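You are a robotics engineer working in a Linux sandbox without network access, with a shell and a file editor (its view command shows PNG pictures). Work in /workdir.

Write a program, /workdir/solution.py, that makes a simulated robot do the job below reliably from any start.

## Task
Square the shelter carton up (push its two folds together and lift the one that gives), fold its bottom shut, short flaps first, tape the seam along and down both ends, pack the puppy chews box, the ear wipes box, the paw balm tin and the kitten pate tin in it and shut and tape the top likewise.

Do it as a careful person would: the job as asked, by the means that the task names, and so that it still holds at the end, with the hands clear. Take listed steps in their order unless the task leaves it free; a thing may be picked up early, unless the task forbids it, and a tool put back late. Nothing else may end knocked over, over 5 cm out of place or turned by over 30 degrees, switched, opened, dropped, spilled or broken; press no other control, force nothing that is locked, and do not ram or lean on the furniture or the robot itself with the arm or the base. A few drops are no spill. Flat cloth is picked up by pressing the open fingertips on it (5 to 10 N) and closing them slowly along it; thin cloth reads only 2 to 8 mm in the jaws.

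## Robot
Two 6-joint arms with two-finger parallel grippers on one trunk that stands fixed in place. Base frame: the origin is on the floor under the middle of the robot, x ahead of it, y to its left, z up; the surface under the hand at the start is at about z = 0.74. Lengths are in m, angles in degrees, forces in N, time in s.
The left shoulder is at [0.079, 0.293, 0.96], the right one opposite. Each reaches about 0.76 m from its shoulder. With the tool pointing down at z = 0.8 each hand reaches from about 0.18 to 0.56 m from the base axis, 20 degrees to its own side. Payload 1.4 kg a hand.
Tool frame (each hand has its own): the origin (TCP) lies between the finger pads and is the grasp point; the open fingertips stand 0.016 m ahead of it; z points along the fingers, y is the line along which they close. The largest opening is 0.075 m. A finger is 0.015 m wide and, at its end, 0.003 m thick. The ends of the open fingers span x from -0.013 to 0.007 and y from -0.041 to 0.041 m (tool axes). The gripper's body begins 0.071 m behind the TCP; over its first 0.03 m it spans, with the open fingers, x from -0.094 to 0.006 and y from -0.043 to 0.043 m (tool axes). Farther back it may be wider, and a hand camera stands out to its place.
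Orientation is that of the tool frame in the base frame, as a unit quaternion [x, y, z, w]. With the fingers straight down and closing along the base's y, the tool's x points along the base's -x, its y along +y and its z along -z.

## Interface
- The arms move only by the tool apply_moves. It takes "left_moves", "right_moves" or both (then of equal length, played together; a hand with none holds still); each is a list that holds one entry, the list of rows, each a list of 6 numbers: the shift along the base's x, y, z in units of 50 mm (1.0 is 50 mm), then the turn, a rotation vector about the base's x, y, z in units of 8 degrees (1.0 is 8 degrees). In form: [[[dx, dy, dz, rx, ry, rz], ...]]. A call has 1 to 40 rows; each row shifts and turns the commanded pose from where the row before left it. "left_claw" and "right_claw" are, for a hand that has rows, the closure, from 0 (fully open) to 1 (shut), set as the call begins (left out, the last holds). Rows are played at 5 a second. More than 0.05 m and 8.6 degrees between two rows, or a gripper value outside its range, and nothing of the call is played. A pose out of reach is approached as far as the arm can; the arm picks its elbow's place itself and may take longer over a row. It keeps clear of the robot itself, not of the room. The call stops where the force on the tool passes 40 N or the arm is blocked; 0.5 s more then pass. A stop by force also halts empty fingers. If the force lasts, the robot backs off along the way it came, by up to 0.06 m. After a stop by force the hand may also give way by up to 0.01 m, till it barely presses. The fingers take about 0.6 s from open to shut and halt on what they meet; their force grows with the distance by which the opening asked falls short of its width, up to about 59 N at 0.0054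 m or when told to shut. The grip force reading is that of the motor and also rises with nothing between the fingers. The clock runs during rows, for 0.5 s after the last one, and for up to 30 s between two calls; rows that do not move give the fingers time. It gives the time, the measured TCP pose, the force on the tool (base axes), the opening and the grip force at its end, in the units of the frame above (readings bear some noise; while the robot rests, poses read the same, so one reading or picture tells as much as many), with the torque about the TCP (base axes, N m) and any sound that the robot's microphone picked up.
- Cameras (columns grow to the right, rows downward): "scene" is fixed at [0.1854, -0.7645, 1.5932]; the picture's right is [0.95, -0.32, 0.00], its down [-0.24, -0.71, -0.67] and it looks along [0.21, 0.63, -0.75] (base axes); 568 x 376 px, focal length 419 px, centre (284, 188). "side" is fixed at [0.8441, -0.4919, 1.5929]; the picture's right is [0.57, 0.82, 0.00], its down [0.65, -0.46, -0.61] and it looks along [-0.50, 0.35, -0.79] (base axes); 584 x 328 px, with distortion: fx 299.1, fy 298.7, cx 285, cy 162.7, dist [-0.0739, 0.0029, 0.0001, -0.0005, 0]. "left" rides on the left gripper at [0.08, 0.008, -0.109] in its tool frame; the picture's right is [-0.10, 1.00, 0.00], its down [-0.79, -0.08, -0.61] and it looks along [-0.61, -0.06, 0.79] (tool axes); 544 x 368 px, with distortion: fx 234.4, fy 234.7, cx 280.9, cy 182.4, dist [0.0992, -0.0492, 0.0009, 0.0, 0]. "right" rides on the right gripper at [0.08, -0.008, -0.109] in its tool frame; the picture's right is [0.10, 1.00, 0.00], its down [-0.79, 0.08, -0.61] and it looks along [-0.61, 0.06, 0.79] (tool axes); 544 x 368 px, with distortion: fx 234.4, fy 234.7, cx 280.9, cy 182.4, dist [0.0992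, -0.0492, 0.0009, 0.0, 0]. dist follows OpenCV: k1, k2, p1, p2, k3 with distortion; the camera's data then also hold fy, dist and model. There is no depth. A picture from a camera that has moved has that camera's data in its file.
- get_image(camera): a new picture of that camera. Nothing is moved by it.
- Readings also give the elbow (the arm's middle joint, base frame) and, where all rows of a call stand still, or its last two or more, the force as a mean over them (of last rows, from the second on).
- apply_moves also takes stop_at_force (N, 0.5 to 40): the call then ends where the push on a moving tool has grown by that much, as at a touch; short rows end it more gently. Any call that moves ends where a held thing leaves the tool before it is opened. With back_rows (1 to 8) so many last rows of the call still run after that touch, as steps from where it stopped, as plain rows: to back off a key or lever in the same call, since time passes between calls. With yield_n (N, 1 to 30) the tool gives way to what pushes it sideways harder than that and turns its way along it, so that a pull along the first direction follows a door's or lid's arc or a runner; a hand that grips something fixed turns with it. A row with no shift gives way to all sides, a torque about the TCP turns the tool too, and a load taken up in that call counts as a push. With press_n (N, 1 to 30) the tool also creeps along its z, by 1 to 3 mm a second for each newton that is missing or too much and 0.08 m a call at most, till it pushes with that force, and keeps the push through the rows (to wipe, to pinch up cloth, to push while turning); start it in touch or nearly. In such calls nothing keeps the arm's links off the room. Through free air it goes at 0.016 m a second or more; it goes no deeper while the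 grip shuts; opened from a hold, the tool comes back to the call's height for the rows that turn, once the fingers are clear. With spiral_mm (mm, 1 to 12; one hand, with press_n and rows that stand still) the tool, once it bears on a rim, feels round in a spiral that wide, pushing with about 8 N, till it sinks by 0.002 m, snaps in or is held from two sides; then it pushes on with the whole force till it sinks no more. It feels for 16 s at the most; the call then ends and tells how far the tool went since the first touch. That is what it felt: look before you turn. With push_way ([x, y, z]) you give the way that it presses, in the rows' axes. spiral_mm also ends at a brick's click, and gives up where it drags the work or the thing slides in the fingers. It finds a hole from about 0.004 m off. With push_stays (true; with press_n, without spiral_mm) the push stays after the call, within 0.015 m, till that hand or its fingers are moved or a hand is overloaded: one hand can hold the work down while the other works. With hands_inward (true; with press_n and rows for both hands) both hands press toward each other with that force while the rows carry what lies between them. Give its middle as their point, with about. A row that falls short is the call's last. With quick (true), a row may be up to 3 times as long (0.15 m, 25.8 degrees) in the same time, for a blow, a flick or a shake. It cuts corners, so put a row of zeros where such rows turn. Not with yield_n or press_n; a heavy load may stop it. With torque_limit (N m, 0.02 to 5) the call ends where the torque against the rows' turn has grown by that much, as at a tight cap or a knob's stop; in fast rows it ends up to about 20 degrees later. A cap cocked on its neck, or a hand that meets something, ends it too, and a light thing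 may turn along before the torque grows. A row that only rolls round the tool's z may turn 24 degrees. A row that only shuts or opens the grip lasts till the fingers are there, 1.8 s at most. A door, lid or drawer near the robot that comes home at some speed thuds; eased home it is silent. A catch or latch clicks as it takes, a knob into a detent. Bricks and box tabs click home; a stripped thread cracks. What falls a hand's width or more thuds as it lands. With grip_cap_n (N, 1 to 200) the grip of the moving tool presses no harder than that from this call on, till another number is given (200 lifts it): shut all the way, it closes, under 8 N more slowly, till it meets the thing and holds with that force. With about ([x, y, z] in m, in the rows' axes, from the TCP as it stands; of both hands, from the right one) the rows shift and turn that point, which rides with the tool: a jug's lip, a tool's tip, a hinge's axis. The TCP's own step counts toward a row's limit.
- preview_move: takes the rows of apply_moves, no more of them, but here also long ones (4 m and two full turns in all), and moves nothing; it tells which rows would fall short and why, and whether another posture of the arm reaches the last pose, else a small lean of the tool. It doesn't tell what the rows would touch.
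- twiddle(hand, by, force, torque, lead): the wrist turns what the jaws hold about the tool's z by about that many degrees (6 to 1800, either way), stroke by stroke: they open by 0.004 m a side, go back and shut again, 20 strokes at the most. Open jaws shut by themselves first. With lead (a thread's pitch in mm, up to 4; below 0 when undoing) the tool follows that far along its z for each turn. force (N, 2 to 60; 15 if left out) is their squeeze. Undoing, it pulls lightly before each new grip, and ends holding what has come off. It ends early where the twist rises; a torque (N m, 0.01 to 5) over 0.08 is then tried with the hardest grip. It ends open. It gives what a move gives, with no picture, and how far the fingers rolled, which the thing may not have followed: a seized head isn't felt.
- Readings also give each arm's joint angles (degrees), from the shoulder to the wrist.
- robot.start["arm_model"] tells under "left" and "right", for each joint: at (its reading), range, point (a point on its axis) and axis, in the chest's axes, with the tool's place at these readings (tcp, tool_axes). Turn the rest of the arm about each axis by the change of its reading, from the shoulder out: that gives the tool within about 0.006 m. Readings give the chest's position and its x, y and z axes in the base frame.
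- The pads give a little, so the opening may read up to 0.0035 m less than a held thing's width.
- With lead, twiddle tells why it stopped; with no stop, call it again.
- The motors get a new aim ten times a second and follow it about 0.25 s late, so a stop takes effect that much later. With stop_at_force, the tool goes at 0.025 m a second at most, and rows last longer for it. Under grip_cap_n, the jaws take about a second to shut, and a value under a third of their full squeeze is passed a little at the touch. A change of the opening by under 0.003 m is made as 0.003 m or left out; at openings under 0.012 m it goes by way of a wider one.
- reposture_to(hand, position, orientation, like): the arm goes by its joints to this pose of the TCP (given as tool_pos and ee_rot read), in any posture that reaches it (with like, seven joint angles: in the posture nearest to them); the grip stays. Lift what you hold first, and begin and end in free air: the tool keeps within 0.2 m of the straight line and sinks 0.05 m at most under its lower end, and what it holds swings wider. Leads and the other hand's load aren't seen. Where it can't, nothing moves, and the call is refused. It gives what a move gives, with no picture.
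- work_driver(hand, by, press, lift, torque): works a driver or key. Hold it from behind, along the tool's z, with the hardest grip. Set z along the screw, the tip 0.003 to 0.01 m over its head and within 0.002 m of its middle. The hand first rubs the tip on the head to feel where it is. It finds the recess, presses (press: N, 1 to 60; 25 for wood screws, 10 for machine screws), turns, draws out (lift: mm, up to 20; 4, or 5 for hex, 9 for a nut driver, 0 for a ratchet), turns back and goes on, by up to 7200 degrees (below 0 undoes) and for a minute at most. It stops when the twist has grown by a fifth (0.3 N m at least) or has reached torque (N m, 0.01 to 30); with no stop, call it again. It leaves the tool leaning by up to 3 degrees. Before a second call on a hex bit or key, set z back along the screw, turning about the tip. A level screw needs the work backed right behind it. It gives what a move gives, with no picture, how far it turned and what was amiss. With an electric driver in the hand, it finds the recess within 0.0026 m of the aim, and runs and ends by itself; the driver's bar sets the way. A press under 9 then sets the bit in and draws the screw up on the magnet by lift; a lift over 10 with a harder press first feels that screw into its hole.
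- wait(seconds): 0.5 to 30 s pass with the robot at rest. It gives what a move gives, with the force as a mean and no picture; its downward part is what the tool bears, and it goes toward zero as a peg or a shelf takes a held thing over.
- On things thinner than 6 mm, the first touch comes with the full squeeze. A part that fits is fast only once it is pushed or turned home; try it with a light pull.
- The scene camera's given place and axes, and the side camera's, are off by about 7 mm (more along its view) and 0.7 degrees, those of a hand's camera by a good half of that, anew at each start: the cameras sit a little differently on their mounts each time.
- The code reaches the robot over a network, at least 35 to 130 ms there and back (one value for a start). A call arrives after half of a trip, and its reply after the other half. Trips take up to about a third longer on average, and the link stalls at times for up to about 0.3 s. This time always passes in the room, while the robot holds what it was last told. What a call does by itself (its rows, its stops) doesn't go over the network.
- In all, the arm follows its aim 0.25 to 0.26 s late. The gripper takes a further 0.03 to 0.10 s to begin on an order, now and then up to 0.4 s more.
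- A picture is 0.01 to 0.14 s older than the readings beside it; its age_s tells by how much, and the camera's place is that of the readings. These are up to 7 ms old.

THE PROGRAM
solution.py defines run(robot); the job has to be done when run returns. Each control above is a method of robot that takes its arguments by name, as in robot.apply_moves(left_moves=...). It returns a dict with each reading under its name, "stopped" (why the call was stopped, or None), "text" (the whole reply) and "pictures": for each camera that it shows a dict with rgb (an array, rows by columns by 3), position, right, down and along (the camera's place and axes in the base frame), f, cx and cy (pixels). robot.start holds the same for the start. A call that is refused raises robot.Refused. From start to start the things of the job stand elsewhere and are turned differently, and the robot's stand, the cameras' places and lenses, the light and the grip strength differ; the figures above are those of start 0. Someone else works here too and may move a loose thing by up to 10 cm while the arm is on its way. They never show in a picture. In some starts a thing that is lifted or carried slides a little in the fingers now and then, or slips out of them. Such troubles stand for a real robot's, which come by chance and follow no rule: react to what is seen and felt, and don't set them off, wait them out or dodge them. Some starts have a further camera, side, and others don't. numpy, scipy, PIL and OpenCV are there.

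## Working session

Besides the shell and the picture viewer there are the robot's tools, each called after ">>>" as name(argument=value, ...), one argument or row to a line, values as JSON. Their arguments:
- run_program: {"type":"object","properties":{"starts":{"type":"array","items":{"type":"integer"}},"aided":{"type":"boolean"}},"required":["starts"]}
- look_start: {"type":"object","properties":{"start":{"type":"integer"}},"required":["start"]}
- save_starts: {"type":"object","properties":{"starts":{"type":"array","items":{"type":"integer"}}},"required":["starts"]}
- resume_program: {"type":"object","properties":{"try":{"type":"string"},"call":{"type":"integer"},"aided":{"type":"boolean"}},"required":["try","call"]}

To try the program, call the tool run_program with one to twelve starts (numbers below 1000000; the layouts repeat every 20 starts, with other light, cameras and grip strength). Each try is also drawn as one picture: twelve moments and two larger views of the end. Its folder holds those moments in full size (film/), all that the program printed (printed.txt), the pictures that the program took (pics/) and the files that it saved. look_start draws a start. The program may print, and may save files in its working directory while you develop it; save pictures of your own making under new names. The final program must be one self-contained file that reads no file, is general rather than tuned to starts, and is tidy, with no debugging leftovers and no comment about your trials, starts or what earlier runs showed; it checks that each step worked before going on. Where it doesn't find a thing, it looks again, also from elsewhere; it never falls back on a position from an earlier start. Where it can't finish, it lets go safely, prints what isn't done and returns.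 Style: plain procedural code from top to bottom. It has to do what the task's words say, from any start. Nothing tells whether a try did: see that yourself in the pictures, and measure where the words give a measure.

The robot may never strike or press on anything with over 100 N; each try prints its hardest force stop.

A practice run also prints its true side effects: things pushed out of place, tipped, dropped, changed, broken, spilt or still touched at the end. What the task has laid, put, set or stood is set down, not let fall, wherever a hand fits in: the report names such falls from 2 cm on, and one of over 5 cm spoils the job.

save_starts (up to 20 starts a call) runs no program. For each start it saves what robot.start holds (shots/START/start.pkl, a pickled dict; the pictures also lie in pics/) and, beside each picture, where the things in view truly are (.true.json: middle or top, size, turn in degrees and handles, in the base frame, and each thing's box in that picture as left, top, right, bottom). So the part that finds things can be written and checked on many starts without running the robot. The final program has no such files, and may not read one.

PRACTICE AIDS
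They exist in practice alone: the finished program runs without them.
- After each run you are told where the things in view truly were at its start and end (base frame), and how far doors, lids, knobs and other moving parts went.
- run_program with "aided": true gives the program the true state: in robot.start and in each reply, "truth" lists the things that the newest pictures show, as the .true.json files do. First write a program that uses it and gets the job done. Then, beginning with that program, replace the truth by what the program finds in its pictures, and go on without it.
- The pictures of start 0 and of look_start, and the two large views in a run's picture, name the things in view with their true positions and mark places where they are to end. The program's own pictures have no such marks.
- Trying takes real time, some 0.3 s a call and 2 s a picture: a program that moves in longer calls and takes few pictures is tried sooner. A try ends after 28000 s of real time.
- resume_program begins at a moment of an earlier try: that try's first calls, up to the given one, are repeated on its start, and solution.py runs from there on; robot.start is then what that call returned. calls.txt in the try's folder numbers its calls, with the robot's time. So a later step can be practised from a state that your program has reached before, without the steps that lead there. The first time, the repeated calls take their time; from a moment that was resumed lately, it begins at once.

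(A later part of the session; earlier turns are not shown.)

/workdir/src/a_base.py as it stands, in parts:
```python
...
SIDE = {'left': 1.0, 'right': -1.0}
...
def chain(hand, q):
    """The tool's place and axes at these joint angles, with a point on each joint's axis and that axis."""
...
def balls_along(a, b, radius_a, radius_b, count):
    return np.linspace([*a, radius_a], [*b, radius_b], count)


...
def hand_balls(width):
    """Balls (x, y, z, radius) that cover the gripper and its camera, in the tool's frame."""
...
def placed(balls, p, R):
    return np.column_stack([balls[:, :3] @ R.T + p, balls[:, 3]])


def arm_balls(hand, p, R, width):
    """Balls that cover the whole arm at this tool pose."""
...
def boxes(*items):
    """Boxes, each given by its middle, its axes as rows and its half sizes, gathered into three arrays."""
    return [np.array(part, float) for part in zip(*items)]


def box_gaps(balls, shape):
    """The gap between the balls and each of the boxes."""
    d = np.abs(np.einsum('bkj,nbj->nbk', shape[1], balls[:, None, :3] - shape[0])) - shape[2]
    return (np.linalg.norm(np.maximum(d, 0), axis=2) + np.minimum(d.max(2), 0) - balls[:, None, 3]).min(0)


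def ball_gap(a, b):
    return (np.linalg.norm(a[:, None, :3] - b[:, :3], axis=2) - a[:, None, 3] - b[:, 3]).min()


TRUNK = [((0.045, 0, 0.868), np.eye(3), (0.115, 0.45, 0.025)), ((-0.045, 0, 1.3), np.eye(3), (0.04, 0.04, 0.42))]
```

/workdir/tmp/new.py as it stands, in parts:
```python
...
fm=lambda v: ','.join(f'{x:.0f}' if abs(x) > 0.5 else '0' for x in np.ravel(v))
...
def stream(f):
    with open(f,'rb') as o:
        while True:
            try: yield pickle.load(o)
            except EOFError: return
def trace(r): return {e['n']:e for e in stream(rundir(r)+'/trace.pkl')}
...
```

```bash
cd /workdir && cat src/d_survey.py src/e_things.py
```

```text
# ---------------------------------------------------------------- first look and calibration

def best_place(evidence, parts, yaws, rim):
    """The middle and axes at which the parts' footprint covers most of the evidence and its rim least."""
    size = int((np.linalg.norm(np.vstack(parts)[:, :2], axis=1).max() + rim) / CELL) + 2
    best = (-np.inf,)
    for yaw in yaws:
        footprint = np.zeros((2 * size + 1,) * 2, np.float32)
        for corners in parts:
            cells = (corners @ turn(yaw * Z).T)[:, 1::-1] / CELL + size
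            cv2.fillConvexPoly(footprint, cv2.convexHull(cells.round().astype(np.int32)), 1)
        kernel = (2 * footprint - cv2.dilate(footprint, disc(rim))) / footprint.sum()
        score = cv2.filter2D(evidence.astype(np.float32), -1, kernel, borderType=cv2.BORDER_CONSTANT)
        cell = np.unravel_index(score.argmax(), score.shape)
        if score[cell] > best[0]:
            best = (score[cell], vec(*GRID[cell], TABLE), turn(yaw * Z))
    return best[1:]


def find_flat_carton(pics):
    card, seen = top_view(pics, 0.008, 'card')
    blank = block(vec(HALF_LENGTH + HALF_WIDTH, HALF_HEIGHT + FLAP, 0))
    middle, axes = best_place((card - 0.3) * (seen > 0), [blank], range(-150, -29, 3), 0.025)
    return dict(middle=middle + (CARD + HALF_WIDTH * sin(2)) * Z, axes=axes, shear=2.0, bottom=np.zeros(4), top=np.zeros(4))


def furniture(edge, axes):
    """Boxes for the table and for the boards that lean at the back of its work strip."""
    leaning = turn(-17 * Y) @ axes
    return [(edge + 0.5 * axes[0] - 0.04 * Z, axes, (0.5, 1.5, 0.04)), (edge + 0.368 * axes[0] + 0.1 * leaning[0], leaning, (0.1, 1.5, 0.32))]


def find_table(pics, near):
    """Finds the table's front edge before a point."""
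    table, card, seen = top_view(pics, 0.0, 'table', 'card')
    distance = np.linalg.norm(GRID - near[:2], axis=2)
    used = (seen > 0) & (distance < 0.75) & (GRID[..., 1] > near[1] - 0.25)
    on_table = np.clip(table + card * (distance < 0.2), 0, 1)[used] - 0.4
    candidates = []
    for yaw in range(-55, 56):
        strip = ((GRID[used] - near[:2]) @ [cos(yaw), sin(yaw)] + 0.3) / CELL
        profile = np.bincount(np.clip(strip, 0, 60).astype(int), on_table, 61)[1:60]
        contrast = np.convolve(profile, np.r_[np.ones(10), -np.ones(10)], 'valid')
        candidates.append((contrast.max(), yaw, (contrast.argmax() + 11) * CELL - 0.3))
    _, yaw, offset = max(candidates)
    axes = turn(yaw * Z).T
    edge = vec(near[0], near[1], TABLE) + offset * axes[0]
    STATE.update(edge=edge, inward=axes[0], room=furniture(edge, axes))


def survey_poses(hand, target, count):
    """Poses from which the hand's camera sees target, with postures as unlike each other as can be."""
    dice = np.random.default_rng(1)
    other, shape = body(OTHER[hand], *tool(OTHER[hand])), boxes(*obstacles())
    postures = []
    for _ in range(4000):
        way = unit(dice.normal(size=3))
        if way[2] > 0.55:
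            pose = viewing(target + way * dice.uniform(0.26, 0.4), target, dice.normal(size=3))
            q = motor_angles(hand, *pose)
            if margin(q) > 12 and abs(q[0] - 25) < 50:
                balls = arm_balls(hand, *pose, 0.0)
                if min(box_gaps(balls, shape).min(), ball_gap(balls, other)) > 0.045 and balls[:, 2].min() > TABLE + 0.12:
                    postures.append(q)
    if len(postures) < count:
        raise Failed(f'the {hand} hand finds no room to look around')
    postures = np.array(postures)
    chosen = [postures[0]]
    while len(chosen) < count:
        unlike = np.min([np.linalg.norm((postures - q) / postures.std(0), axis=1) for q in chosen], 0)
        chosen.append(postures[unlike.argmax()])
    return [true_pose(hand, q) for q in sorted(chosen, key=lambda q: q[5])]


def features(pic):
    """Lines of sight, in the camera's axes, and descriptions of the landmarks that a picture shows."""
    keys, descriptions = cv2.SIFT_create(contrastThreshold=0.02).detectAndCompute(cv2.cvtColor(pic['rgb'], cv2.COLOR_RGB2GRAY), None)
    sight = rays(pic, np.array([key.pt for key in keys]) - 0.25)
    clear = ~robot_before(pic, sight, np.full(len(sight), 2.0))
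    return sight[clear] @ pic['eye'][1], np.sqrt(descriptions[clear] / descriptions[clear].sum(1, keepdims=True))


def shared_landmarks(pics):
    """Landmarks that two pictures show: the numbers of both pictures and both lines of sight."""
    found, rows = [features(pic) for pic in pics], []
    for i, j in itertools.combinations(range(len(pics)), 2):
        unlike = np.sqrt(np.maximum(2 - 2 * found[i][1] @ found[j][1].T, 0))
        best, second = np.argsort(unlike, 1)[:, :2].T
        own = np.arange(len(best))
        sure = own[(unlike[own, best] < 0.75 * unlike[own, second]) & (unlike.argmin(0)[best] == own)]
        rows += [(i, j, *found[i][0][k], *found[j][0][best[k]]) for k in sure[::1 + len(sure) // 60]]
    return np.array(rows)


def landmark_misfit(eyes, landmarks):
    """By how many pixels the two lines of sight to each landmark miss each other."""
    places, axes = (np.array(part) for part in zip(*eyes))
    i, j = landmarks[:, :2].astype(int).T
    first, second = np.einsum('nab,nb->na', axes[i], landmarks[:, 2:5]), np.einsum('nab,nb->na', axes[j], landmarks[:, 5:])
    normal_i, normal_j = np.cross(places[j] - places[i], first), np.cross(places[j] - places[i], second)
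    return 234 * (normal_i * second).sum(1) / np.sqrt((normal_i ** 2 + normal_j ** 2).sum(1) + 1e-8)


def calibrate(pics):
    """Fits the arms' joint offsets and the cameras' mounts to the landmarks and the flat carton in the pictures."""
    arm_spread = np.r_[[0.5] * 3, [3.0] * 3, [0.003] * 3, 0.003, 0.005, 0.008, [0.4] * 3]
    eye_spreads = [np.repeat((0.0006, 0.1) if pic['name'] in SIDE else (0.008, 0.7), 3) for pic in pics]
    spread = np.concatenate([arm_spread, arm_spread, (0.03, 0.03, 5), *eye_spreads])
    homes = {hand: joints_for(hand, *read_pose(hand, STATE['robot'].start)) for hand in SIDE}
    sags = {hand: droop(hand, q) for hand, q in homes.items()}
    rides = {}
    for k, pic in enumerate(pics):
        if pic['name'] in SIDE:
            q = pic['joints'][pic['name']]
            p, R = chain(pic['name'], q)[:2]
            rides[k] = (q + droop(pic['name'], q), R.T @ (pic['told'][0] - p), R.T @ pic['told'][1])

    def arms_of(x):
        """The readings are nearly right at the start pose, so the shift takes back what the offsets do there."""
        return {hand: dict(offsets=part[:6], mount=part[9:],
                           shift=part[6:9] + chain(hand, homes[hand])[0] - chain(hand, homes[hand] + sags[hand] + part[:6])[0])
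                for hand, part in zip(SIDE, (x[:15], x[15:30]))}

    def seen_with(x):
        arms, out = arms_of(x), []
        for k, pic in enumerate(pics):
            eye = pic['told']
            if k in rides:
                arm, (q, place, axes) = arms[pic['name']], rides[k]
                p, R = chain(pic['name'], q + arm['offsets'])[:2]
                eye = nudged(p + arm['shift'] + R @ place, R @ axes, arm['mount'])
            out.append(dict(pic, eye=nudged(*eye, x[33 + 6 * k:39 + 6 * k])))
        return out

    def misfit(x):
        views, shape = seen_with(x), panels(shifted(carton, x[30:33]))
        rims = [outline_misfit(pic, shape, match) / 2 for pic, match in zip(views, matches)]
        return np.concatenate([landmark_misfit([pic['eye'] for pic in views], landmarks), *rims]) / blur

    landmarks, carton, matches, x = shared_landmarks(pics), STATE['carton'], [], np.zeros(len(spread))
    for blur in (12, 6, 3, 1.5):
        x = solve(misfit, x, spread, 2, trust=0.1)
    carton = find_flat_carton(seen_with(x))
    for blur, reach in ((2, 14), (1.5, 10), (1, 7), (0.7, 5), (0.5, 4)):
        matches = [match_outline(pic, panels(shifted(carton, x[30:33])), reach) for pic in seen_with(x)]
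        x = solve(misfit, x, spread, 2, trust=0.3)
    STATE['arms'], STATE['carton'] = arms_of(x), shifted(carton, x[30:33])
    STATE['mounts'].update({pic['name']: x[33 + 6 * k:39 + 6 * k] for k, pic in enumerate(pics)})
    STATE['mounts'].update({hand: arm['mount'] for hand, arm in STATE['arms'].items()})
    return np.mean(np.abs(misfit(x)) < 2)


# ---------------------------------------------------------------- the goods and the tape gun

GOODS = {'puppy chews box': ('purple', vec(0.0275, 0.0425, 0.017)), 'ear wipes box': ('green', vec(0.0225, 0.035, 0.013)),
         'paw balm tin': ('orange', vec(0.026, 0.026, 0.015)), 'kitten pate tin': ('blue', vec(0.028, 0.028, 0.017))}
# The order of a good's own axes when it lies on its face, on its side and on its end.
FLAT, *ON_EDGE = [0, 1, 2], [2, 1, 0], [2, 0, 1]
# The far left of the table holds other people's things.
CLUTTER = ((0.5, 0.785, TABLE), np.eye(3), (0.5, 0.5, 0.085))
GUN = 'tape gun'
# The gun's x runs from its handle to its roller, y to the side of the roll and z along the roll's axle.
GUN_HEIGHT, HANDLE_WIDTH, ROLLER_RADIUS = 0.029, 0.022, 0.012
HANDLE, ROLL, ROLLER = vec(-0.052, -0.0173, 0.001), vec(0.033, 0.0085, 0), vec(0.1415, -0.044, 0)
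GUN_BALLS = np.vstack([balls_along((-0.14, -0.0173, 0), (-0.02, -0.0173, 0), 0.017, 0.017, 6),
                       [(*(ROLL + [0.032 * cos(a), 0.032 * sin(a), z]), 0.023) for a in range(0, 360, 45) for z in (-0.007, 0.007)],
                       balls_along((0.09, -0.03, 0), (0.13, -0.035, 0), 0.022, 0.022, 2)])


def half_sizes(name):
    """A good's half sizes as it now lies: between the fingers that take it, along them, and upward."""
    return GOODS[name][1][STATE['lies'][name]]


def is_round(name):
    """Whether a thing is round when seen from above."""
    return name.endswith('tin') and STATE['lies'][name] == FLAT


def coloured_parts(name):
    """The convex parts by which a thing is recognised: their colours and corners. A fallen tin may show its bare bottom."""
    if name == GUN:
        grip_middle = vec(-0.088, -0.0173, 0)
        handle = np.vstack([block(vec(0.064, 0.011, 0.012), grip_middle), block(vec(0.064, 0.007, 0.016), grip_middle)])
        return [('red', drum(0.038, [0.025], ROLL)), ('red', handle)]
    colour, half = GOODS[name]
    corners = drum(half[0], (-half[2], half[2])) if name.endswith('tin') else block(half)
    bare = name.endswith('tin') and name in STATE['fallen']
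    return [(colour + ' or metal' * bare, corners[:, STATE['lies'][name]])]


def match_part(pic, colour, corners, p, R, reach):
    """Points on a part's outline, the pixels near them where its colour ends, the outward normals, and how many were tried."""
    pixels = project(pic, corners @ R.T + p)
    ring = cv2.convexHull(pixels.astype(np.float32), returnPoints=False)[:, 0]
    points, normals = [], []
    for a, b in zip(ring, np.roll(ring, -1)):
        count = 1 + int(np.linalg.norm(corners[b] - corners[a]) / 0.004)
        points += [corners[a] + (corners[b] - corners[a]) * (k + 0.5) / count for k in range(count)]
        normals += [unit((pixels[b] - pixels[a])[::-1] * [1, -1] + 1e-9)] * count
    seen = visible(pic, np.array(points) @ R.T + p) & (np.ptp(corners[:, 2]) > 0 or (pic['eye'][0] - p) @ R[:, 2] > 0.06)
    points, normals = np.array(points)[seen], np.array(normals)[seen]
    if not seen.any():
        return points, normals, normals, 0
    pixels, steps = project(pic, points @ R.T + p), np.arange(-reach, reach + 0.1, 0.5)
    coloured = sample(colour_mask(pic, colour, pale=True).astype(np.float32), pixels[:, None] + steps[:, None] * normals[:, None]) > 0.5
    ends = np.where(coloured, steps + 0.25, -np.inf).max(1)
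    found = np.abs(ends) < reach
    return points[found], pixels[found] + ends[found, None] * normals[found], normals[found], len(points)


def fit_parts(pics, parts, p, R, spread):
    """Fits a thing's pose to its outline in the pictures; also tells how many of the outline's points agree, and what share."""
    def misfit(x):
        place, axes = nudged(p, R, x)
        return np.concatenate([((project(pic, points @ axes.T + place) - pixels) * normals).sum(1)
                               for pic, (points, pixels, normals, _) in matches]) * 4 / reach

    x = np.zeros(6)
    for reach in (16, 12, 8, 6, 4):
        matches = [(pic, match_part(pic, *part, *nudged(p, R, x), reach)) for pic in pics for part in parts]
        x = solve(misfit, x, spread, 3, trust=0.5)
    agree = np.sum(np.abs(misfit(x)) < 2)
    return nudged(p, R, x), agree, agree / (1 + sum(match[3] for _, match in matches))


def on_work_strip(points, border=0.0):
    depth = (points[..., :2] - STATE['edge'][:2]) @ STATE['inward'][:2]
    return (depth > border) & (depth < 0.36 - border)


def fits_near(pics, name, near, within):
    """Fits a thing that lies on the table to the places near a point where its colour shows."""
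    colours, parts = zip(*coloured_parts(name))
    height = GUN_HEIGHT if name == GUN else half_sizes(name)[2]
    evidence = top_view(pics, 1.6 * height, colours[0].split()[0], ignored=carton_boxes() + STATE['room'][2:] + things_about(name, *GOODS))[0]
    if name != GUN:
        evidence = cv2.morphologyEx(evidence, cv2.MORPH_CLOSE, disc(0.02))
    evidence *= on_work_strip(GRID, -0.06) & (np.linalg.norm(GRID - near[:2], axis=2) < within)
    spread = vec(0.02, 0.02, 1e-5, 1e-3, 1e-3, 0.01 if is_round(name) else 20)
    guesses = [(vec(*near[:2], TABLE), STATE['things'][name][1])] if name in STATE['things'] else []
    for _ in range(3):
        if evidence.sum() > (3 if name in STATE['fallen'] else 20):
            place, axes = best_place(evidence, parts, range(0, 1 if is_round(name) else 360, 6), 0.01)
            evidence *= np.linalg.norm(GRID - place[:2], axis=2) > 0.055
            guesses += [(place, turn(yaw * Z) @ axes) for yaw in range(0, 1 if name == GUN or is_round(name) else 180, 45)]
    return [fit_parts(pics, coloured_parts(name), place + height * Z, axes, spread) for place, axes in guesses]


def spot(pics, name, near, within, least=0.3):
    """Looks for a thing near a point and notes its pose; tells what share of its outline was seen.

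    Three pictures also show on which of its faces a fallen good lies."""
    before, fits = STATE['lies'][name], []
    for lie in (FLAT, *ON_EDGE) if name in STATE['fallen'] and len(pics) > 2 else [before]:
        STATE['lies'][name] = lie
        fits += [(share, pose, lie) for pose, agree, share in fits_near(pics, name, near, within) if agree > 20 and share > least]
    share, STATE['lies'][name] = 0.0, before
    if fits:
        share, STATE['things'][name], STATE['lies'][name] = max(
            fits, key=lambda fit: fit[0] + 0.1 * (np.linalg.norm((fit[1][0] - near)[:2]) < 0.02) + 0.05 * (fit[2] == FLAT))
    return share


def find_bystanders(pics):
    """Notes boxes round the tall things that stand left of the carton and are not among the goods."""
    coloured = top_view(pics, 0.06, 'any')[0]
    tall = (cv2.morphologyEx(coloured, cv2.MORPH_CLOSE, disc(0.01)) > 0.9) & on_work_strip(GRID)
    tall &= GRID[..., 1] > STATE['carton']['middle'][1] + 0.3
    for place, _ in STATE['things'].values():
        tall &= np.linalg.norm(GRID - place[:2], axis=2) > 0.055
    count, labels = cv2.connectedComponents(cv2.morphologyEx(tall.astype(np.uint8), cv2.MORPH_OPEN, disc(0.01)))
    STATE['room'] += [(vec(*(blob.max(0) + blob.min(0)) / 2, TABLE + 0.043), np.eye(3), (*np.ptp(blob, axis=0) / 2 + 0.003, 0.043))
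                      for blob in (GRID[labels == label] for label in range(1, count))]


def thing_boxes(name, p, R):
    if name == GUN:
        return [(p + R @ [-0.085, -0.0173, 0], R.T, (0.07, 0.012, 0.017)), (p + R @ ROLL, R.T, (0.05, 0.05, GUN_HEIGHT)),
                (p + R @ [0.12, -0.03, 0], R.T, (0.035, 0.028, GUN_HEIGHT))]
    return [(p, R.T, half_sizes(name))]


def things_about(*left_out):
    """Boxes round the things on the table."""
    return [box for name, pose in STATE['things'].items() if name not in left_out for box in thing_boxes(name, *pose)]


def carton_boxes(carton=None):
    return list(zip(*panels(carton or STATE['carton'])))


def obstacles():
    """What a travelling hand keeps clear of."""
    return [*TRUNK, *STATE['room'], CLUTTER, *things_about(), *carton_boxes()]
```

```bash
cd /workdir && cat src/h_gun.py src/k_run.py; python3 tmp/tq.py 082
```

```text
# ---------------------------------------------------------------- handling the tape gun

def hand_on_gun(p, R, facing):
    """The tool's pose on the gun's handle; facing 1 puts the camera toward the roller, as taping needs it."""
    return p + R @ HANDLE, R @ frame(vec(tan(25), 0, -1), facing * X)


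def carrying_gun(p, R, force=0 * Z):
    """The pose to aim at so that the held gun has this pose and its roller presses with this force."""
    place, axes = STATE['gun grasp']
    return loaded('right', p + R @ place, R @ axes, [(force, p + R @ ROLLER), (3.6 * Z, p + R @ [0.016, -0.004, 0])])


def gun_in_hand():
    (p, R), (place, axes) = tool('right'), STATE['gun grasp']
    return p - R @ axes.T @ place, R @ axes.T


def take_gun(facing):
    for _ in range(4):
        look_at(GUN)
        p, R = STATE['things'][GUN]
        STATE.setdefault('gun home', (p, R))
        pose = hand_on_gun(p, R, facing)
        travel('right', raised(pose, 0.08), claw=0.15)
        if move({'right': [pose]}) and np.linalg.norm(tool('right')[0] - pose[0]) < 0.01:
            grip('right', 1, pause=4, grip_cap_n=200)
        if holds('right', HANDLE_WIDTH) and opening('right') < HANDLE_WIDTH + 0.005:
            STATE['gun grasp'] = hand_on_gun(0 * Z, np.eye(3), facing)
            take_up('right', GUN, HANDLE_WIDTH, placed(GUN_BALLS, p, R))
            move({'right': [carrying_gun(p + 0.014 * Z, R)]}, step=0.015)
            return p, R
        grip('right', 0)
        move({'right': [raised(pose, 0.08)]})
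    raise Failed('the tape gun could not be taken')


def lift_gun(height):
    move({'right': [carrying_gun(*raised(gun_in_hand(), up)) for up in (0.01, height)]}, step=0.02)


def lay_gun(p, R):
    """Carries the gun, low over the table, to this pose and lets go of it there."""
    place, axes = STATE['gun grasp']
    pose = p + R @ place, R @ axes
    move({'right': [carrying_gun(p + 0.014 * Z, R)]}, step=0.02)
    move({'right': [pose]}, step=0.01)
    release(0.04)
    STATE['things'][GUN] = p, R
    move({'right': [raised(pose, 0.08)]})


def table_beside(point):
    """How far to the right of a point the table is seen to go on without a break."""
    table, seen = top_view(STATE['last look'], 0.0, 'table')
    depth, aside = ((GRID - point[:2]) @ way[:2] for way in (STATE['inward'], np.cross(STATE['inward'], Z)))
    votes = (table - 0.15) * seen * (np.abs(depth + 0.05) < 0.1) * on_work_strip(GRID, 0.01)
    return next(far for far in np.arange(0.09, 2, CELL) if votes[np.abs(aside - far) < CELL].sum() <= 0) - 2 * CELL


def park_gun():
    """Lays the gun a little aside, and turned so that the hand can take it the way round that taping needs."""
    take_gun(-1)
    p, R = STATE['gun home']
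    hub = p + R @ ROLL
    hub = hub - np.clip(min(hub[1] + 0.6, table_beside(hub) - 0.06), 0, 0.12) * np.cross(Z, STATE['inward'])
    poses = [(hub - nearer * STATE['inward'] - turn(yaw * Z) @ R @ ROLL, turn(yaw * Z) @ R)
             for nearer in (0, 0.03, -0.03, 0.06) for yaw in range(0, 100, 5)]

    def score(pose):
        grasps = [raised(hand_on_gun(*pose, facing), height) for facing in (1, -1) for height in (0, 0.08)]
        clear = box_gaps(placed(GUN_BALLS, *pose), boxes(STATE['room'][1], *things_about(), *carton_boxes())).min()
        return min(ease('right', grasps, 0.06) / 1.5, clear / 0.005)

    STATE['gun park'] = choose(poses, score, 'take the gun')
    lay_gun(*STATE['gun park'])


def put_gun_back():
    home, axes = STATE['gun home']
    for _ in range(3):
        take_gun(-1)
        lay_gun(home, axes)
        look_at(GUN)
        p, R = STATE['things'][GUN]
        if np.linalg.norm(p - home) < 0.025 and np.linalg.norm(turn_between(axes, R)) < 12:
            return rest('right')
    raise Failed('the tape gun does not lie where it was')


# ---------------------------------------------------------------- the job

def begin(robot):
    start = robot.start
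    STATE.update(robot=robot, reading=start, things={}, load=None, held={hand: EMPTY for hand in SIDE},
                 fallen=set(), lies={name: FLAT for name in (*GOODS, GUN)},
                 aim={hand: read_pose(hand, start) for hand in SIDE}, doubt={hand: 0 for hand in SIDE},
                 arms={hand: dict(offsets=np.zeros(6), shift=np.zeros(3)) for hand in SIDE},
                 mounts={name: np.zeros(6) for name in start['pictures']})


def job():
    """The steps of the job, each with its name."""
    def shut(end):
        return [(f'fold the short {end} flaps', fold_short_flaps), (f'fold the long {end} flaps', fold_long_flaps),
                ('turn the seam toward the gun', lambda: stand_at(*STATE['taping stand'])), (f'tape the {end}', tape_seam)]

    return [('find the things', survey), ('lay the tape gun ready', park_gun), ('choose a place to work', choose_bench),
            ('make room', make_room), ('square the carton up', square_up), ('stand the carton bottom up', tip_over),
            *shut('bottom'), ('lay the carton on its side', tip_over), ('stand the carton upright', tip_over),
            *[(f'pack the {name}', functools.partial(pack, name)) for name in GOODS],
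            *shut('top'), ('put the tape gun back', put_gun_back)]


def recover_load():
    """Lifts the hands clear after something has slipped out of one, and finds that thing."""
    hand, name = STATE['load']['hand'], STATE['load']['name']
    place = tool(hand)[0]
    release(0.008)
    move({each: [withdrawn(each, np.clip(TABLE + 0.21 - tool(each)[0][2], 0, 0.16 if each == hand else 0.06))] for each in SIDE})
    find_again(name, place)


def put_back():
    """Puts what a hand holds back where it was taken from."""
    if STATE['load']:
        hand, name, pose = (STATE['load'][key] for key in ('hand', 'name', 'origin'))
        with contextlib.suppress(Slipped):
            travel(hand, raised(pose, 0.07))
            move({hand: [pose]}, step=0.015)
        STATE['things'][name] = STATE['load']['place']
        release(0.02)
        move({hand: [withdrawn(hand, 0.07)]})


def attempt(step):
    """Does a step, and takes it up again if something slips or is moved meanwhile."""
    for _ in range(5):
        try:
            return step()
        except Slipped:
            recover_load()
        except Displaced:
            put_back()
            STATE['false alarm'] = shift_between(STATE['carton'], look_at_carton()) < 0.005
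    return step()


def let_go(hand):
    """Frees a hand and takes it out of the way."""
    put_back()
    move({hand: [withdrawn(hand, 0.04)]})
    rest(hand)


def run(robot):
    begin(robot)
    steps = job()
    try:
        while steps:
            attempt(steps[0][1])
            steps.pop(0)
    except (Failed, robot.Refused) as trouble:
        print(f'Stopped: {trouble}. Not done: ' + ', '.join(name for name, _ in steps) + '.')
        for hand in SIDE:
            with contextlib.suppress(Failed, robot.Refused):
                let_go(hand)
```

View /workdir/tmp/m.png

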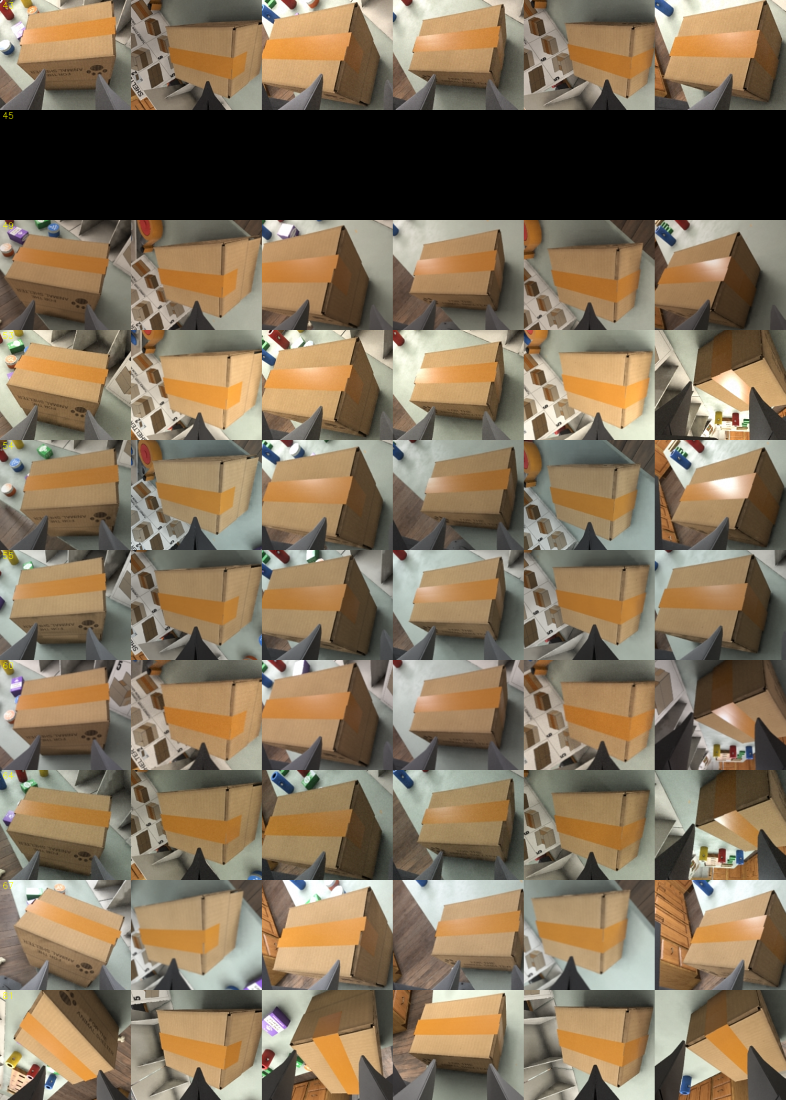

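```bash
cd /workdir && cat src/f_look.py
```

```text
# ---------------------------------------------------------------- looking

def look_from(hand, target, eyes, claw=None, up=None):
    """Takes a picture of target from the first of these places that the hand's camera can get to.

    The gripper hides the picture's lower part; up is the side that should stay in view."""
    present = joints_for(hand, *STATE['aim'][hand])
    other, shape = body(OTHER[hand], *tool(OTHER[hand])), boxes(*obstacles())

    def score(pose):
        balls = body(hand, *pose, 0.075)
        return min(margin(motor_angles(hand, *pose)) / 10, min(box_gaps(balls, shape).min(), ball_gap(balls, other)) / 0.04)

    def rolls(eye):
        sight = unit(target - eye)
        poses = [viewing(eye, target, turn(roll * sight) @ frame(sight, vec(-1, 0.1, 0))[:, 0]) for roll in range(0, 360, 15)]
        return sorted(poses, key=lambda pose: np.abs(joints_for(hand, *pose) - present).max() if up is None else -pose[1][:, 0] @ up)

    travel(hand, choose((pose for eye in eyes for pose in rolls(eye)), score, 'look'), claw)
    STATE['last look'] = photograph(hand)
    return STATE['last look']


def around(target, bearing, rise, distance):
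    """Places round a target, those nearest to the wanted bearing, angle of rise and distance first."""
    changes = sorted(itertools.product(range(-4, 5), (0, 1, -1, 2), (0, 1, -1, 2)), key=lambda change: np.abs(change).sum())
    return [target + (distance + 0.04 * c) * turn((bearing + 25 * a) * Z) @ [cos(rise + 10 * b), 0, sin(rise + 10 * b)]
            for a, b, c in changes]


def bearing_to(hand, point):
    return atan(0.3 * SIDE[hand] - point[1], 0.06 - point[0])


def survey():
    """Calibrates the arms and finds the table, the carton, the tape gun and the goods."""
    pics = [prepared(name, raw) for name, raw in STATE['robot'].start['pictures'].items()]
    STATE['carton'] = find_flat_carton(pics)
    find_table(pics, STATE['carton']['middle'])
    rest('right')
    for _ in range(2):
        pics = []
        for hand in SIDE:
            for pose in survey_poses(hand, STATE['carton']['middle'], 8):
                travel(hand, pose, claw=1)
                pics += photograph(hand)
            rest(hand)
        pics += photograph(*fixed_cameras())
        if calibrate(pics) > 0.55:
            break
    else:
        raise Failed('the flat carton is not found')
    pics, middle = [located(pic) for pic in pics], STATE['carton']['middle']
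    find_table(pics, middle)
    pics = [pic for pic in pics if pic['name'] not in SIDE]
    leftward = np.cross(Z, STATE['inward'])
    if not spot(pics, GUN, middle - 0.3 * leftward, 0.4):
        STATE['things'][GUN] = middle - 0.3 * leftward, np.eye(3)
    for across, up in ((0.45, -leftward), (0.45, leftward), (0.25, leftward)):
        target = middle + across * leftward
        pics += look_from('left', target, around(target, bearing_to('left', target), 70, 0.36), claw=0, up=up)
    for name in GOODS:
        if spot(pics, name, middle + 0.2 * leftward, 0.38) < 0.5:
            search(name)
    find_bystanders(pics)


def search(name):
    """Looks for a thing all along the table."""
    leftward = np.cross(Z, STATE['inward'])
    middle = STATE['edge'] + 0.18 * STATE['inward']
    pics = []
    for hand, across in (('right', -0.25), ('right', 0.0), ('left', 0.2), ('left', 0.4)):
        rest(OTHER[hand])
        target = middle + across * leftward
        pics += look_from(hand, target, around(target, bearing_to(hand, target), 80, 0.4))
    if not spot(pics + photograph(*fixed_cameras()), name, middle + 0.1 * leftward, 0.55):
        raise Failed(f'the {name} is not found')


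def look_at(name):
    """Takes a fresh look at a thing on the table and at the goods round it; if need be, or if it fell, from elsewhere too."""
    views, fallen = [], name in STATE['fallen']
    for aside in (0, 70, -70):
        target = STATE['things'][name][0]
        hand = 'left' if target[1] > 0.05 else 'right'
        if target[1] > -0.4:
            rest(OTHER[hand])
        eyes = around(target, bearing_to(hand, target) + aside, 75 - abs(aside) / 4, 0.32 if name == GUN else 0.27)
        views += look_from(hand, target, eyes, claw=0)
        for other, (place, _) in STATE['things'].items():
            if other not in (name, GUN) and visible(views[-1], drum(0.03, [0], place)).all():
                spot(views[-1:], other, place, 0.14, least=0.7)
        share = spot(views if fallen else views[-1:], name, target, 0.32 if name == GUN else 0.16)
        if share > 0.6 - 0.1 * fallen and np.linalg.norm(STATE['things'][name][0] - target) < 0.05 and (len(views) == 3 or not fallen):
            return
    search(name)


def seam_axes(carton):
    """The level directions along the carton to its right end, and across it away from the robot."""
    return carton['axes'][:, 0], np.cross(Z, carton['axes'][:, 0])


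def heading(carton):
    across = seam_axes(carton)[1]
    return atan(across[1], across[0])


def upper_end(carton):
    return 'top' if carton['axes'][2, 1] > 0.5 else 'bottom'


def grounded(carton, lift=0.0):
    """The carton with its lowest point this far above the table."""
    middles, axes, halves = panels(carton)
    lowest = (middles[:, 2] - (np.abs(axes[:, :, 2]) * halves).sum(1)).min()
    return dict(carton, middle=carton['middle'] + (TABLE + lift - lowest) * Z)


def fit_carton(pics, guess):
    """Fits the carton's place, its shear and its upper flaps to its outline; also tells what share of the outline agrees."""
    end = upper_end(guess)
    spread = np.r_[0.03, 0.03, 10, 0.3 if guess['shear'] < 5 else 6, [2 + 13 * abs(guess['axes'][2, 1])] * 4]

    def changed(x):
        return grounded(shifted(guess, x) | {'shear': guess['shear'] + x[3], end: guess[end] + x[4:]})

    def misfit(x):
        shape = panels(changed(x))
        return np.concatenate([outline_misfit(pic, shape, match) for pic, match in zip(pics, matches)]) * 4 / reach

    x = np.zeros(8)
    for reach in (28, 18, 12, 8, 5, 4):
        matches = [match_outline(pic, panels(changed(x)), reach) for pic in pics]
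        x = solve(misfit, x, spread, 2, trust=0.2)
    carton = changed(x)
    return carton, (4 + np.sum(np.abs(misfit(x)) < 2)) / (8 + sum(len(outline(pic, panels(carton))[0]) for pic in pics))


def card_covered(pics, carton):
    """By how much card outweighs all else in those parts of the pictures that this carton would cover."""
    total = 0
    for pic in pics:
        rows, columns = np.indices(pic['warm'].shape)[:, ::5, ::5].reshape(2, -1)
        sights = rays(pic, np.column_stack([columns, rows]))
        lengths = box_hits(pic['eye'][0], sights, panels(carton))
        covered = np.isfinite(lengths)
        covered[covered] = ~robot_before(pic, sights[covered], lengths[covered])
        total += np.sign(pic['warm'][rows, columns][covered] - 0.35).sum()
    return total


def relocated(pics, guess):
    """The guess put where the pictures show most card."""
    middles, axes, halves = panels(guess)
    corners = np.vstack([block(half) @ part + middle - guess['middle'] for middle, part, half in zip(middles, axes, halves)])
    card, seen = top_view(pics, guess['middle'][2] - TABLE, 'card')
    place, swing = best_place((card ** 2 - 0.3) * (seen > 0) * on_work_strip(GRID, -0.05), [corners], range(-60, 61, 5), 0.02)
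    return grounded(dict(guess, middle=place, axes=swing @ guess['axes']))


def look_at_carton(*guesses):
    """Looks at the carton from both ends and notes it as the best fit of these guesses has it."""
    guesses, pics = guesses or [STATE['carton']], []
    STATE['carton'], middle, slew = guesses[0], guesses[0]['middle'], max(0, heading(guesses[0]))
    for attempt in range(2):
        for hand in sorted(SIDE, key=lambda hand: SIDE[hand] * (tool(hand)[0] - middle)[1]):
            pics += look_from(hand, middle, around(middle, SIDE[hand] * (110 + 35 * attempt) + slew, 48 + 12 * attempt, 0.37))
        pics += photograph('scene')
        fits = [fit_carton(pics, guess) for guess in guesses]
        if max(share for _, share in fits) < 0.6:
            fits += [fit_carton(pics, relocated(pics, guess)) for guess in guesses]
        fits = [carton for carton, share in fits if share > 0.55 - 0.1 * attempt]
        if fits:
            STATE['carton'], STATE['last look'] = max(fits, key=lambda carton: card_covered(pics, carton)), pics
            return STATE['carton']
    raise Failed('the carton is not recognised')


def shift_between(carton, other):
    return max(np.linalg.norm(carton['middle'] - other['middle']), 0.14 * abs(sin(heading(carton) - heading(other))))


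def check_carton(tolerance=0.01):
    """Makes sure by the fixed camera that the carton still stands where it is noted, unless that view has just proved misleading."""
    if not STATE.pop('false alarm', False):
        seen, share = fit_carton(photograph('scene'), STATE['carton'])
        if share < 0.3 or shift_between(seen, STATE['carton']) > tolerance:
            raise Displaced('the carton does not stay where it is seen')
```

```bash
cd /workdir && d=$(ls -d */082_start45* 2>/dev/null || ls -d 082_start45*); echo $d; cat $d/log.txt | cut -c1-260 | tail -30; cat tmp/new.py
```

```text
runs/082_start45
## 0 find the things @0 t0
1 travel |r 246,-566,1054 F0,1,0 | C 385,-251,746 y-5 p-0 r-0 s2 b0,0,0,0 t0,0,0,0
2 travel |l 284,430,936 F1,0,-1 w0
3 travel |l 348,-84,874 F0,2,1 w0 | C 385,-251,746 y-5 p0 r-0 s2 b0,0,0,0 t0,0,0,0
5 travel |l 429,-101,893 F0,1,0 w0 | C 385,-251,746 y-5 p-0 r0 s2 b0,0,0,0 t0,0,0,0
7 travel |l 325,-165,907 F0,0,-1 w0 | C 385,-251,746 y-5 p0 r-0 s2 b0,0,0,0 t0,0,0,0
9 travel |l 313,-147,936 F0,-1,0 w0
11 travel |l 361,-84,881 F-1,1,0 w0
13 travel |l 241,-159,914 F0,-2,0 w0 | C 385,-251,746 y-5 p-0 r-0 s2 b0,0,0,0 t0,0,0,0
15 travel |l 346,-171,878 F-1,1,0 w0 | C 385,-251,746 y-5 p0 r-0 s2 b0,0,0,0 t0,0,0,0
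17 travel |l 277,-128,880 F1,-1,0 w0
19 travel |l 244,567,1052 F0,0,-1 | C 385,-251,746 y-5 p-0 r-0 s2 b0,0,0,0 t0,0,0,0
20 travel |r 246,-567,1054 F0,0,-1 w0
21 travel |r 377,-161,900 F0,1,0 w0 | C 385,-251,746 y-5 p0 r-0 s2 b0,0,0,0 t0,0,0,0
23 travel |r 267,-346,927 F0,0,0 w0
25 travel |r 367,-344,862 F-2,0,0 w0
27 travel |r 338,-245,870 F1,1,0 w0
29 travel |r 255,-239,911 F1,0,0 w0
##    !29 travel right hand out of reach, approached as far as the arm can: row 4 (row 
30 travel |r 278,-240,931 F-1,0,-1
31 travel |r 253,-241,928 F0,0,-1 w0
##    !31 travel right hand out of reach, approached as far as the arm can: row 2 (row 
32 travel |r 271,-244,948 F-1,0,-1
33 travel |r 250,-246,937 F0,1,0 w0
##    !33 travel right hand out of reach, approached as far as the arm can: row 1 (row 
34 travel |r 271,-242,956 F-1,0,0
## FAIL @34 Failed('the right hand was stopped on its way') travel:401<survey:1022<attempt:2153
import pickle, json, glob, sys, os, time
for f in sorted(glob.glob('/workdir/src/*.py')): exec(open(f).read())
np.set_printoptions(precision=4, suppress=True, linewidth=200)
fm=lambda v: ','.join(f'{x:.0f}' if abs(x) > 0.5 else '0' for x in np.ravel(v))
def load_start(s): return pickle.load(open(f'/workdir/shots/{s}/start.pkl','rb'))
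def start_truth(s):
    d={}
    for f in glob.glob(f'/workdir/shots/{s}/pics/*.true.json'):
        for t in json.load(open(f))['things']: d[t['name'].replace('shelter carton ','')]=t
    return d
class Fake: pass
def fresh(st):
    r=Fake(); r.start=st; STATE.clear()
    STATE.update(robot=r,reading=st,arms={h:dict(offsets=np.zeros(6),shift=np.zeros(3)) for h in SIDE},mounts={n:np.zeros(6) for n in st['pictures']},held={h:np.zeros((0,4)) for h in SIDE},aim={h:read_pose(h,st) for h in SIDE},things={})
def old_shot(f):
    f=f.rsplit('.',1)[0]; d=pickle.load(open(f+'.pkl','rb')); p=d['pic']; p['rgb']=cv2.imread(f+'.png')[...,::-1].copy(); STATE['reading']=d['last']; return prepared(f.split('_')[-1],p)
def rundir(r): return sorted(glob.glob('/workdir/runs/'+(r.replace('_','_start') if '_' in r else r+'_*')))[0]
def stream(f):
    with open(f,'rb') as o:
        while True:
            try: yield pickle.load(o)
            except EOFError: return
def trace(r): return {e['n']:e for e in stream(rundir(r)+'/trace.pkl')}
def at_call(r,n):
    st=[e for e in stream(rundir(r)+'/states.pkl') if e[0]<=n][-1][2]; tr=trace(r); STATE.clear(); STATE.update(fallen=set(),lies={n:FLAT for n in (*GOODS,GUN)}); STATE.update(st,reading=tr[max(k for k in tr if k<=n)]['r'])
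def shot(r,n):
    f=glob.glob(f'{rundir(r)}/s{n:03d}_*.pkl')[0]; d=pickle.load(open(f,'rb')); STATE.clear(); STATE.update(fallen=set(),lies={n:FLAT for n in (*GOODS,GUN)}); STATE.update(d['state'],reading=d['reading'])
    p=prepared(d['pic']['name'],dict(d['pic'],rgb=cv2.imread(f[:-3]+'png')[...,::-1].copy())); p['tr']=d['tr']; p['true']=d['carton']; return p
```

```bash
cd /workdir && cat > tmp/a.py <<'E'
exec(open('tmp/new.py').read())
tr=trace('082_45')
for n in (29,31,33):
    r=tr[n]['r']
    print({k:v for k,v in r.items() if 'reach' in k}, r['right_joint angles'], r['right_elbow'])
# all out-of-reach messages over all runs
import re,collections
C=collections.Counter()
for f in sorted(glob.glob('runs/0[6-8]*/trace.pkl')):
    for e in stream(f):
        r=e['r']
        for k,v in r.items():
            if 'reach' in k and 'body' in str(v)+k:
                h=k.split()[0]
                print(f.split('/')[1],e['n'],h,fm(r[h+'_joint angles']),fm(np.array(r[h+'_elbow'])*1000),str(v)[:70])
E
python3 tmp/a.py
```

```text
{'right hand out of reach, approached as far as the arm can': "row 4 (row 4: the arm would meet the robot's body; short by 0.026 m and 5.0 degrees)"} [31.0, -28.7, 0.0, 140.0, 45.9, 107.1, 7.3] [-0.0319, -0.3549, 1.191]
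{'right hand out of reach, approached as far as the arm can': "row 2 (row 2: the arm would meet the robot's body; short by 0.024 m and 3.0 degrees)"} [32.3, -32.9, 0.0, 139.0, 48.4, 109.4, 9.8] [-0.0449, -0.3661, 1.182]
{'right hand out of reach, approached as far as the arm can': "row 1 (row 1: the arm would meet the robot's body; short by 0.015 m and 1.0 degrees)"} [31.7, -35.2, 0.0, 138.1, 50.8, 109.7, 10.3] [-0.0519, -0.369, 1.1761]
062_start3 286 left 73,37,0,102,32,164,82 113,128,1170 row 18 (row 18: the arm would meet the robot's body; short by 0.004 m 
062_start5 224 left 74,32,0,112,7,164,67 104,146,1184 row 20 (row 20: the arm would meet the robot's body; short by 0.01 m a
062_start6 104 right -30,-8,0,157,0,30,-26 47,-292,1222 row 7 (row 7: the arm would meet the robot's body; short by 0.009 m an
062_start6 105 right -30,-8,0,157,0,30,-26 47,-292,1222 row 1 (row 1: the arm would meet the robot's body; short by 0.007 m an
069_start6 119 right -37,19,0,140,24,60,-8 144,-363,1210 row 3 (row 3: the arm would meet the robot's body; short by 0.009 m an
073_start14 27 right 0,-41,0,147,42,71,20 -92,-300,1160 row 8 (row 8: the arm would meet the robot's body; short by 0.006 m an
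075_start35 25 right -19,-24,0,140,46,58,-12 -24,-271,1201 row 4 (row 4: the arm would meet the robot's body; short by 0.02 m and
082_start45 29 right 31,-29,0,140,46,107,7 -32,-355,1191 row 4 (row 4: the arm would meet the robot's body; short by 0.026 m an
082_start45 31 right 32,-33,0,139,48,109,10 -45,-366,1182 row 2 (row 2: the arm would meet the robot's body; short by 0.024 m an
082_start45 33 right 32,-35,0,138,51,110,10 -52,-369,1176 row 1 (row 1: the arm would meet the robot's body; short by 0.015 m an
```

```bash
cd /workdir && cat > tmp/a.py <<'E'
exec(open('tmp/new.py').read())
def q6(r,h):
    q=np.array(r[h+'_joint angles']); return q[[0,1,3,4,5,6]]
def gaps(h,q,w):
    p,R,pts,ax=chain(h,q)
    b=placed(hand_balls(round(w,3)),p,R)
    motor = 0.068 * SIDE[h] * ax[4]
    b=np.vstack([b,balls_along(pts[4] + motor / 2, pts[4] + motor, 0.036, 0.036, 2)])
    root=pts[0]
    # column from beam top to shoulder
    zc=np.clip(b[:,2],0.893,0.96)
    d=np.linalg.norm(b[:,:3]-np.column_stack([np.full(len(b),root[0]),np.full(len(b),root[1]),zc]),axis=1)-b[:,3]
    up=balls_along(pts[1],pts[2],0,0,12)
    k=d.argmin()
    return d.min(), ball_gap(b,up), box_gaps(arm_balls(h,p,R,w),boxes(*TRUNK)).min(), b[k,:3]-root
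ok=[]
for f in sorted(glob.glob('runs/0[6-8]*/trace.pkl')):
    for e in stream(f):
        r=e['r']
        bad=[k.split()[0] for k,v in r.items() if 'reach' in k and 'body' in str(v)+k]
        for h in SIDE:
            if h+'_joint angles' not in r: continue
            q=q6(r,h)
            if h in bad:
                g=gaps(h,q,r[h+'_gripper_width'])
                print(f.split('/')[1],e['n'],h,fm(q),fm(np.array(g[:3])*1000),fm(g[3]*1000))
            elif q[2]>125:
                g=gaps(h,q,r[h+'_gripper_width']); ok.append((g[0],g[1],g[2],f.split('/')[1],e['n'],h,fm(q)))
for k in (0,1):
    ok.sort(key=lambda o:o[k]); seen=set()
    for o in ok:
        if o[-1] in seen: continue
        seen.add(o[-1]); print('ok',k,fm(np.array(o[:3])*1000),o[3:])
        if len(seen)>7: break
E
python3 tmp/a.py
```

```text
062_start3 286 left 73,37,102,32,164,82 362,275,20 176,-337,-64
062_start5 224 left 74,32,112,7,164,67 357,283,13 106,-374,-4
062_start6 104 right -30,-8,157,0,30,-26 123,137,5 125,-58,-104
062_start6 105 right -30,-8,157,0,30,-26 123,137,5 125,-58,-104
069_start6 119 right -37,19,140,24,60,-8 96,102,-23 97,-63,-74
073_start14 27 right 0,-41,147,42,71,20 64,54,66 51,57,35
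075_start35 25 right -19,-24,140,46,58,-12 64,45,74 76,-23,27
082_start45 29 right 31,-29,140,46,107,7 61,43,72 62,39,34
082_start45 31 right 32,-33,139,48,109,10 61,44,70 55,41,42
082_start45 33 right 32,-35,138,51,110,10 60,44,69 50,38,49
ok 0 50,43,47 ('071_start1', 23, 'right', '2,-47,145,58,73,-32')
ok 0 64,50,46 ('075_start41', 33, 'right', '32,-67,149,67,94,101')
ok 0 64,46,74 ('075_start35', 27, 'right', '-19,-24,140,46,59,-12')
ok 0 67,52,47 ('073_start26', 29, 'right', '29,-66,149,66,92,98')
ok 0 73,57,49 ('079_start46', 33, 'right', '31,-64,149,64,93,100')
ok 0 75,59,49 ('067_start6', 31, 'right', '24,-64,149,63,89,94')
ok 0 75,59,49 ('071_start6', 31, 'right', '23,-64,149,63,89,94')
ok 0 75,59,49 ('082_start81', 35, 'right', '16,-64,149,64,86,87')
ok 1 50,43,47 ('071_start1', 23, 'right', '2,-47,145,58,73,-32')
ok 1 64,46,74 ('075_start35', 27, 'right', '-19,-24,140,46,59,-12')
ok 1 64,50,46 ('075_start41', 33, 'right', '32,-67,149,67,94,101')
ok 1 67,52,47 ('073_start26', 29, 'right', '29,-66,149,66,92,98')
ok 1 93,54,43 ('071_start6', 351, 'left', '2,-2,129,64,78,-5')
ok 1 96,56,44 ('079_start46', 403, 'left', '3,-2,129,64,78,-5')
ok 1 96,56,45 ('073_start26', 339, 'left', '2,-1,129,64,78,-5')
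ok 1 73,57,49 ('079_start46', 33, 'right', '31,-64,149,64,93,100')
```

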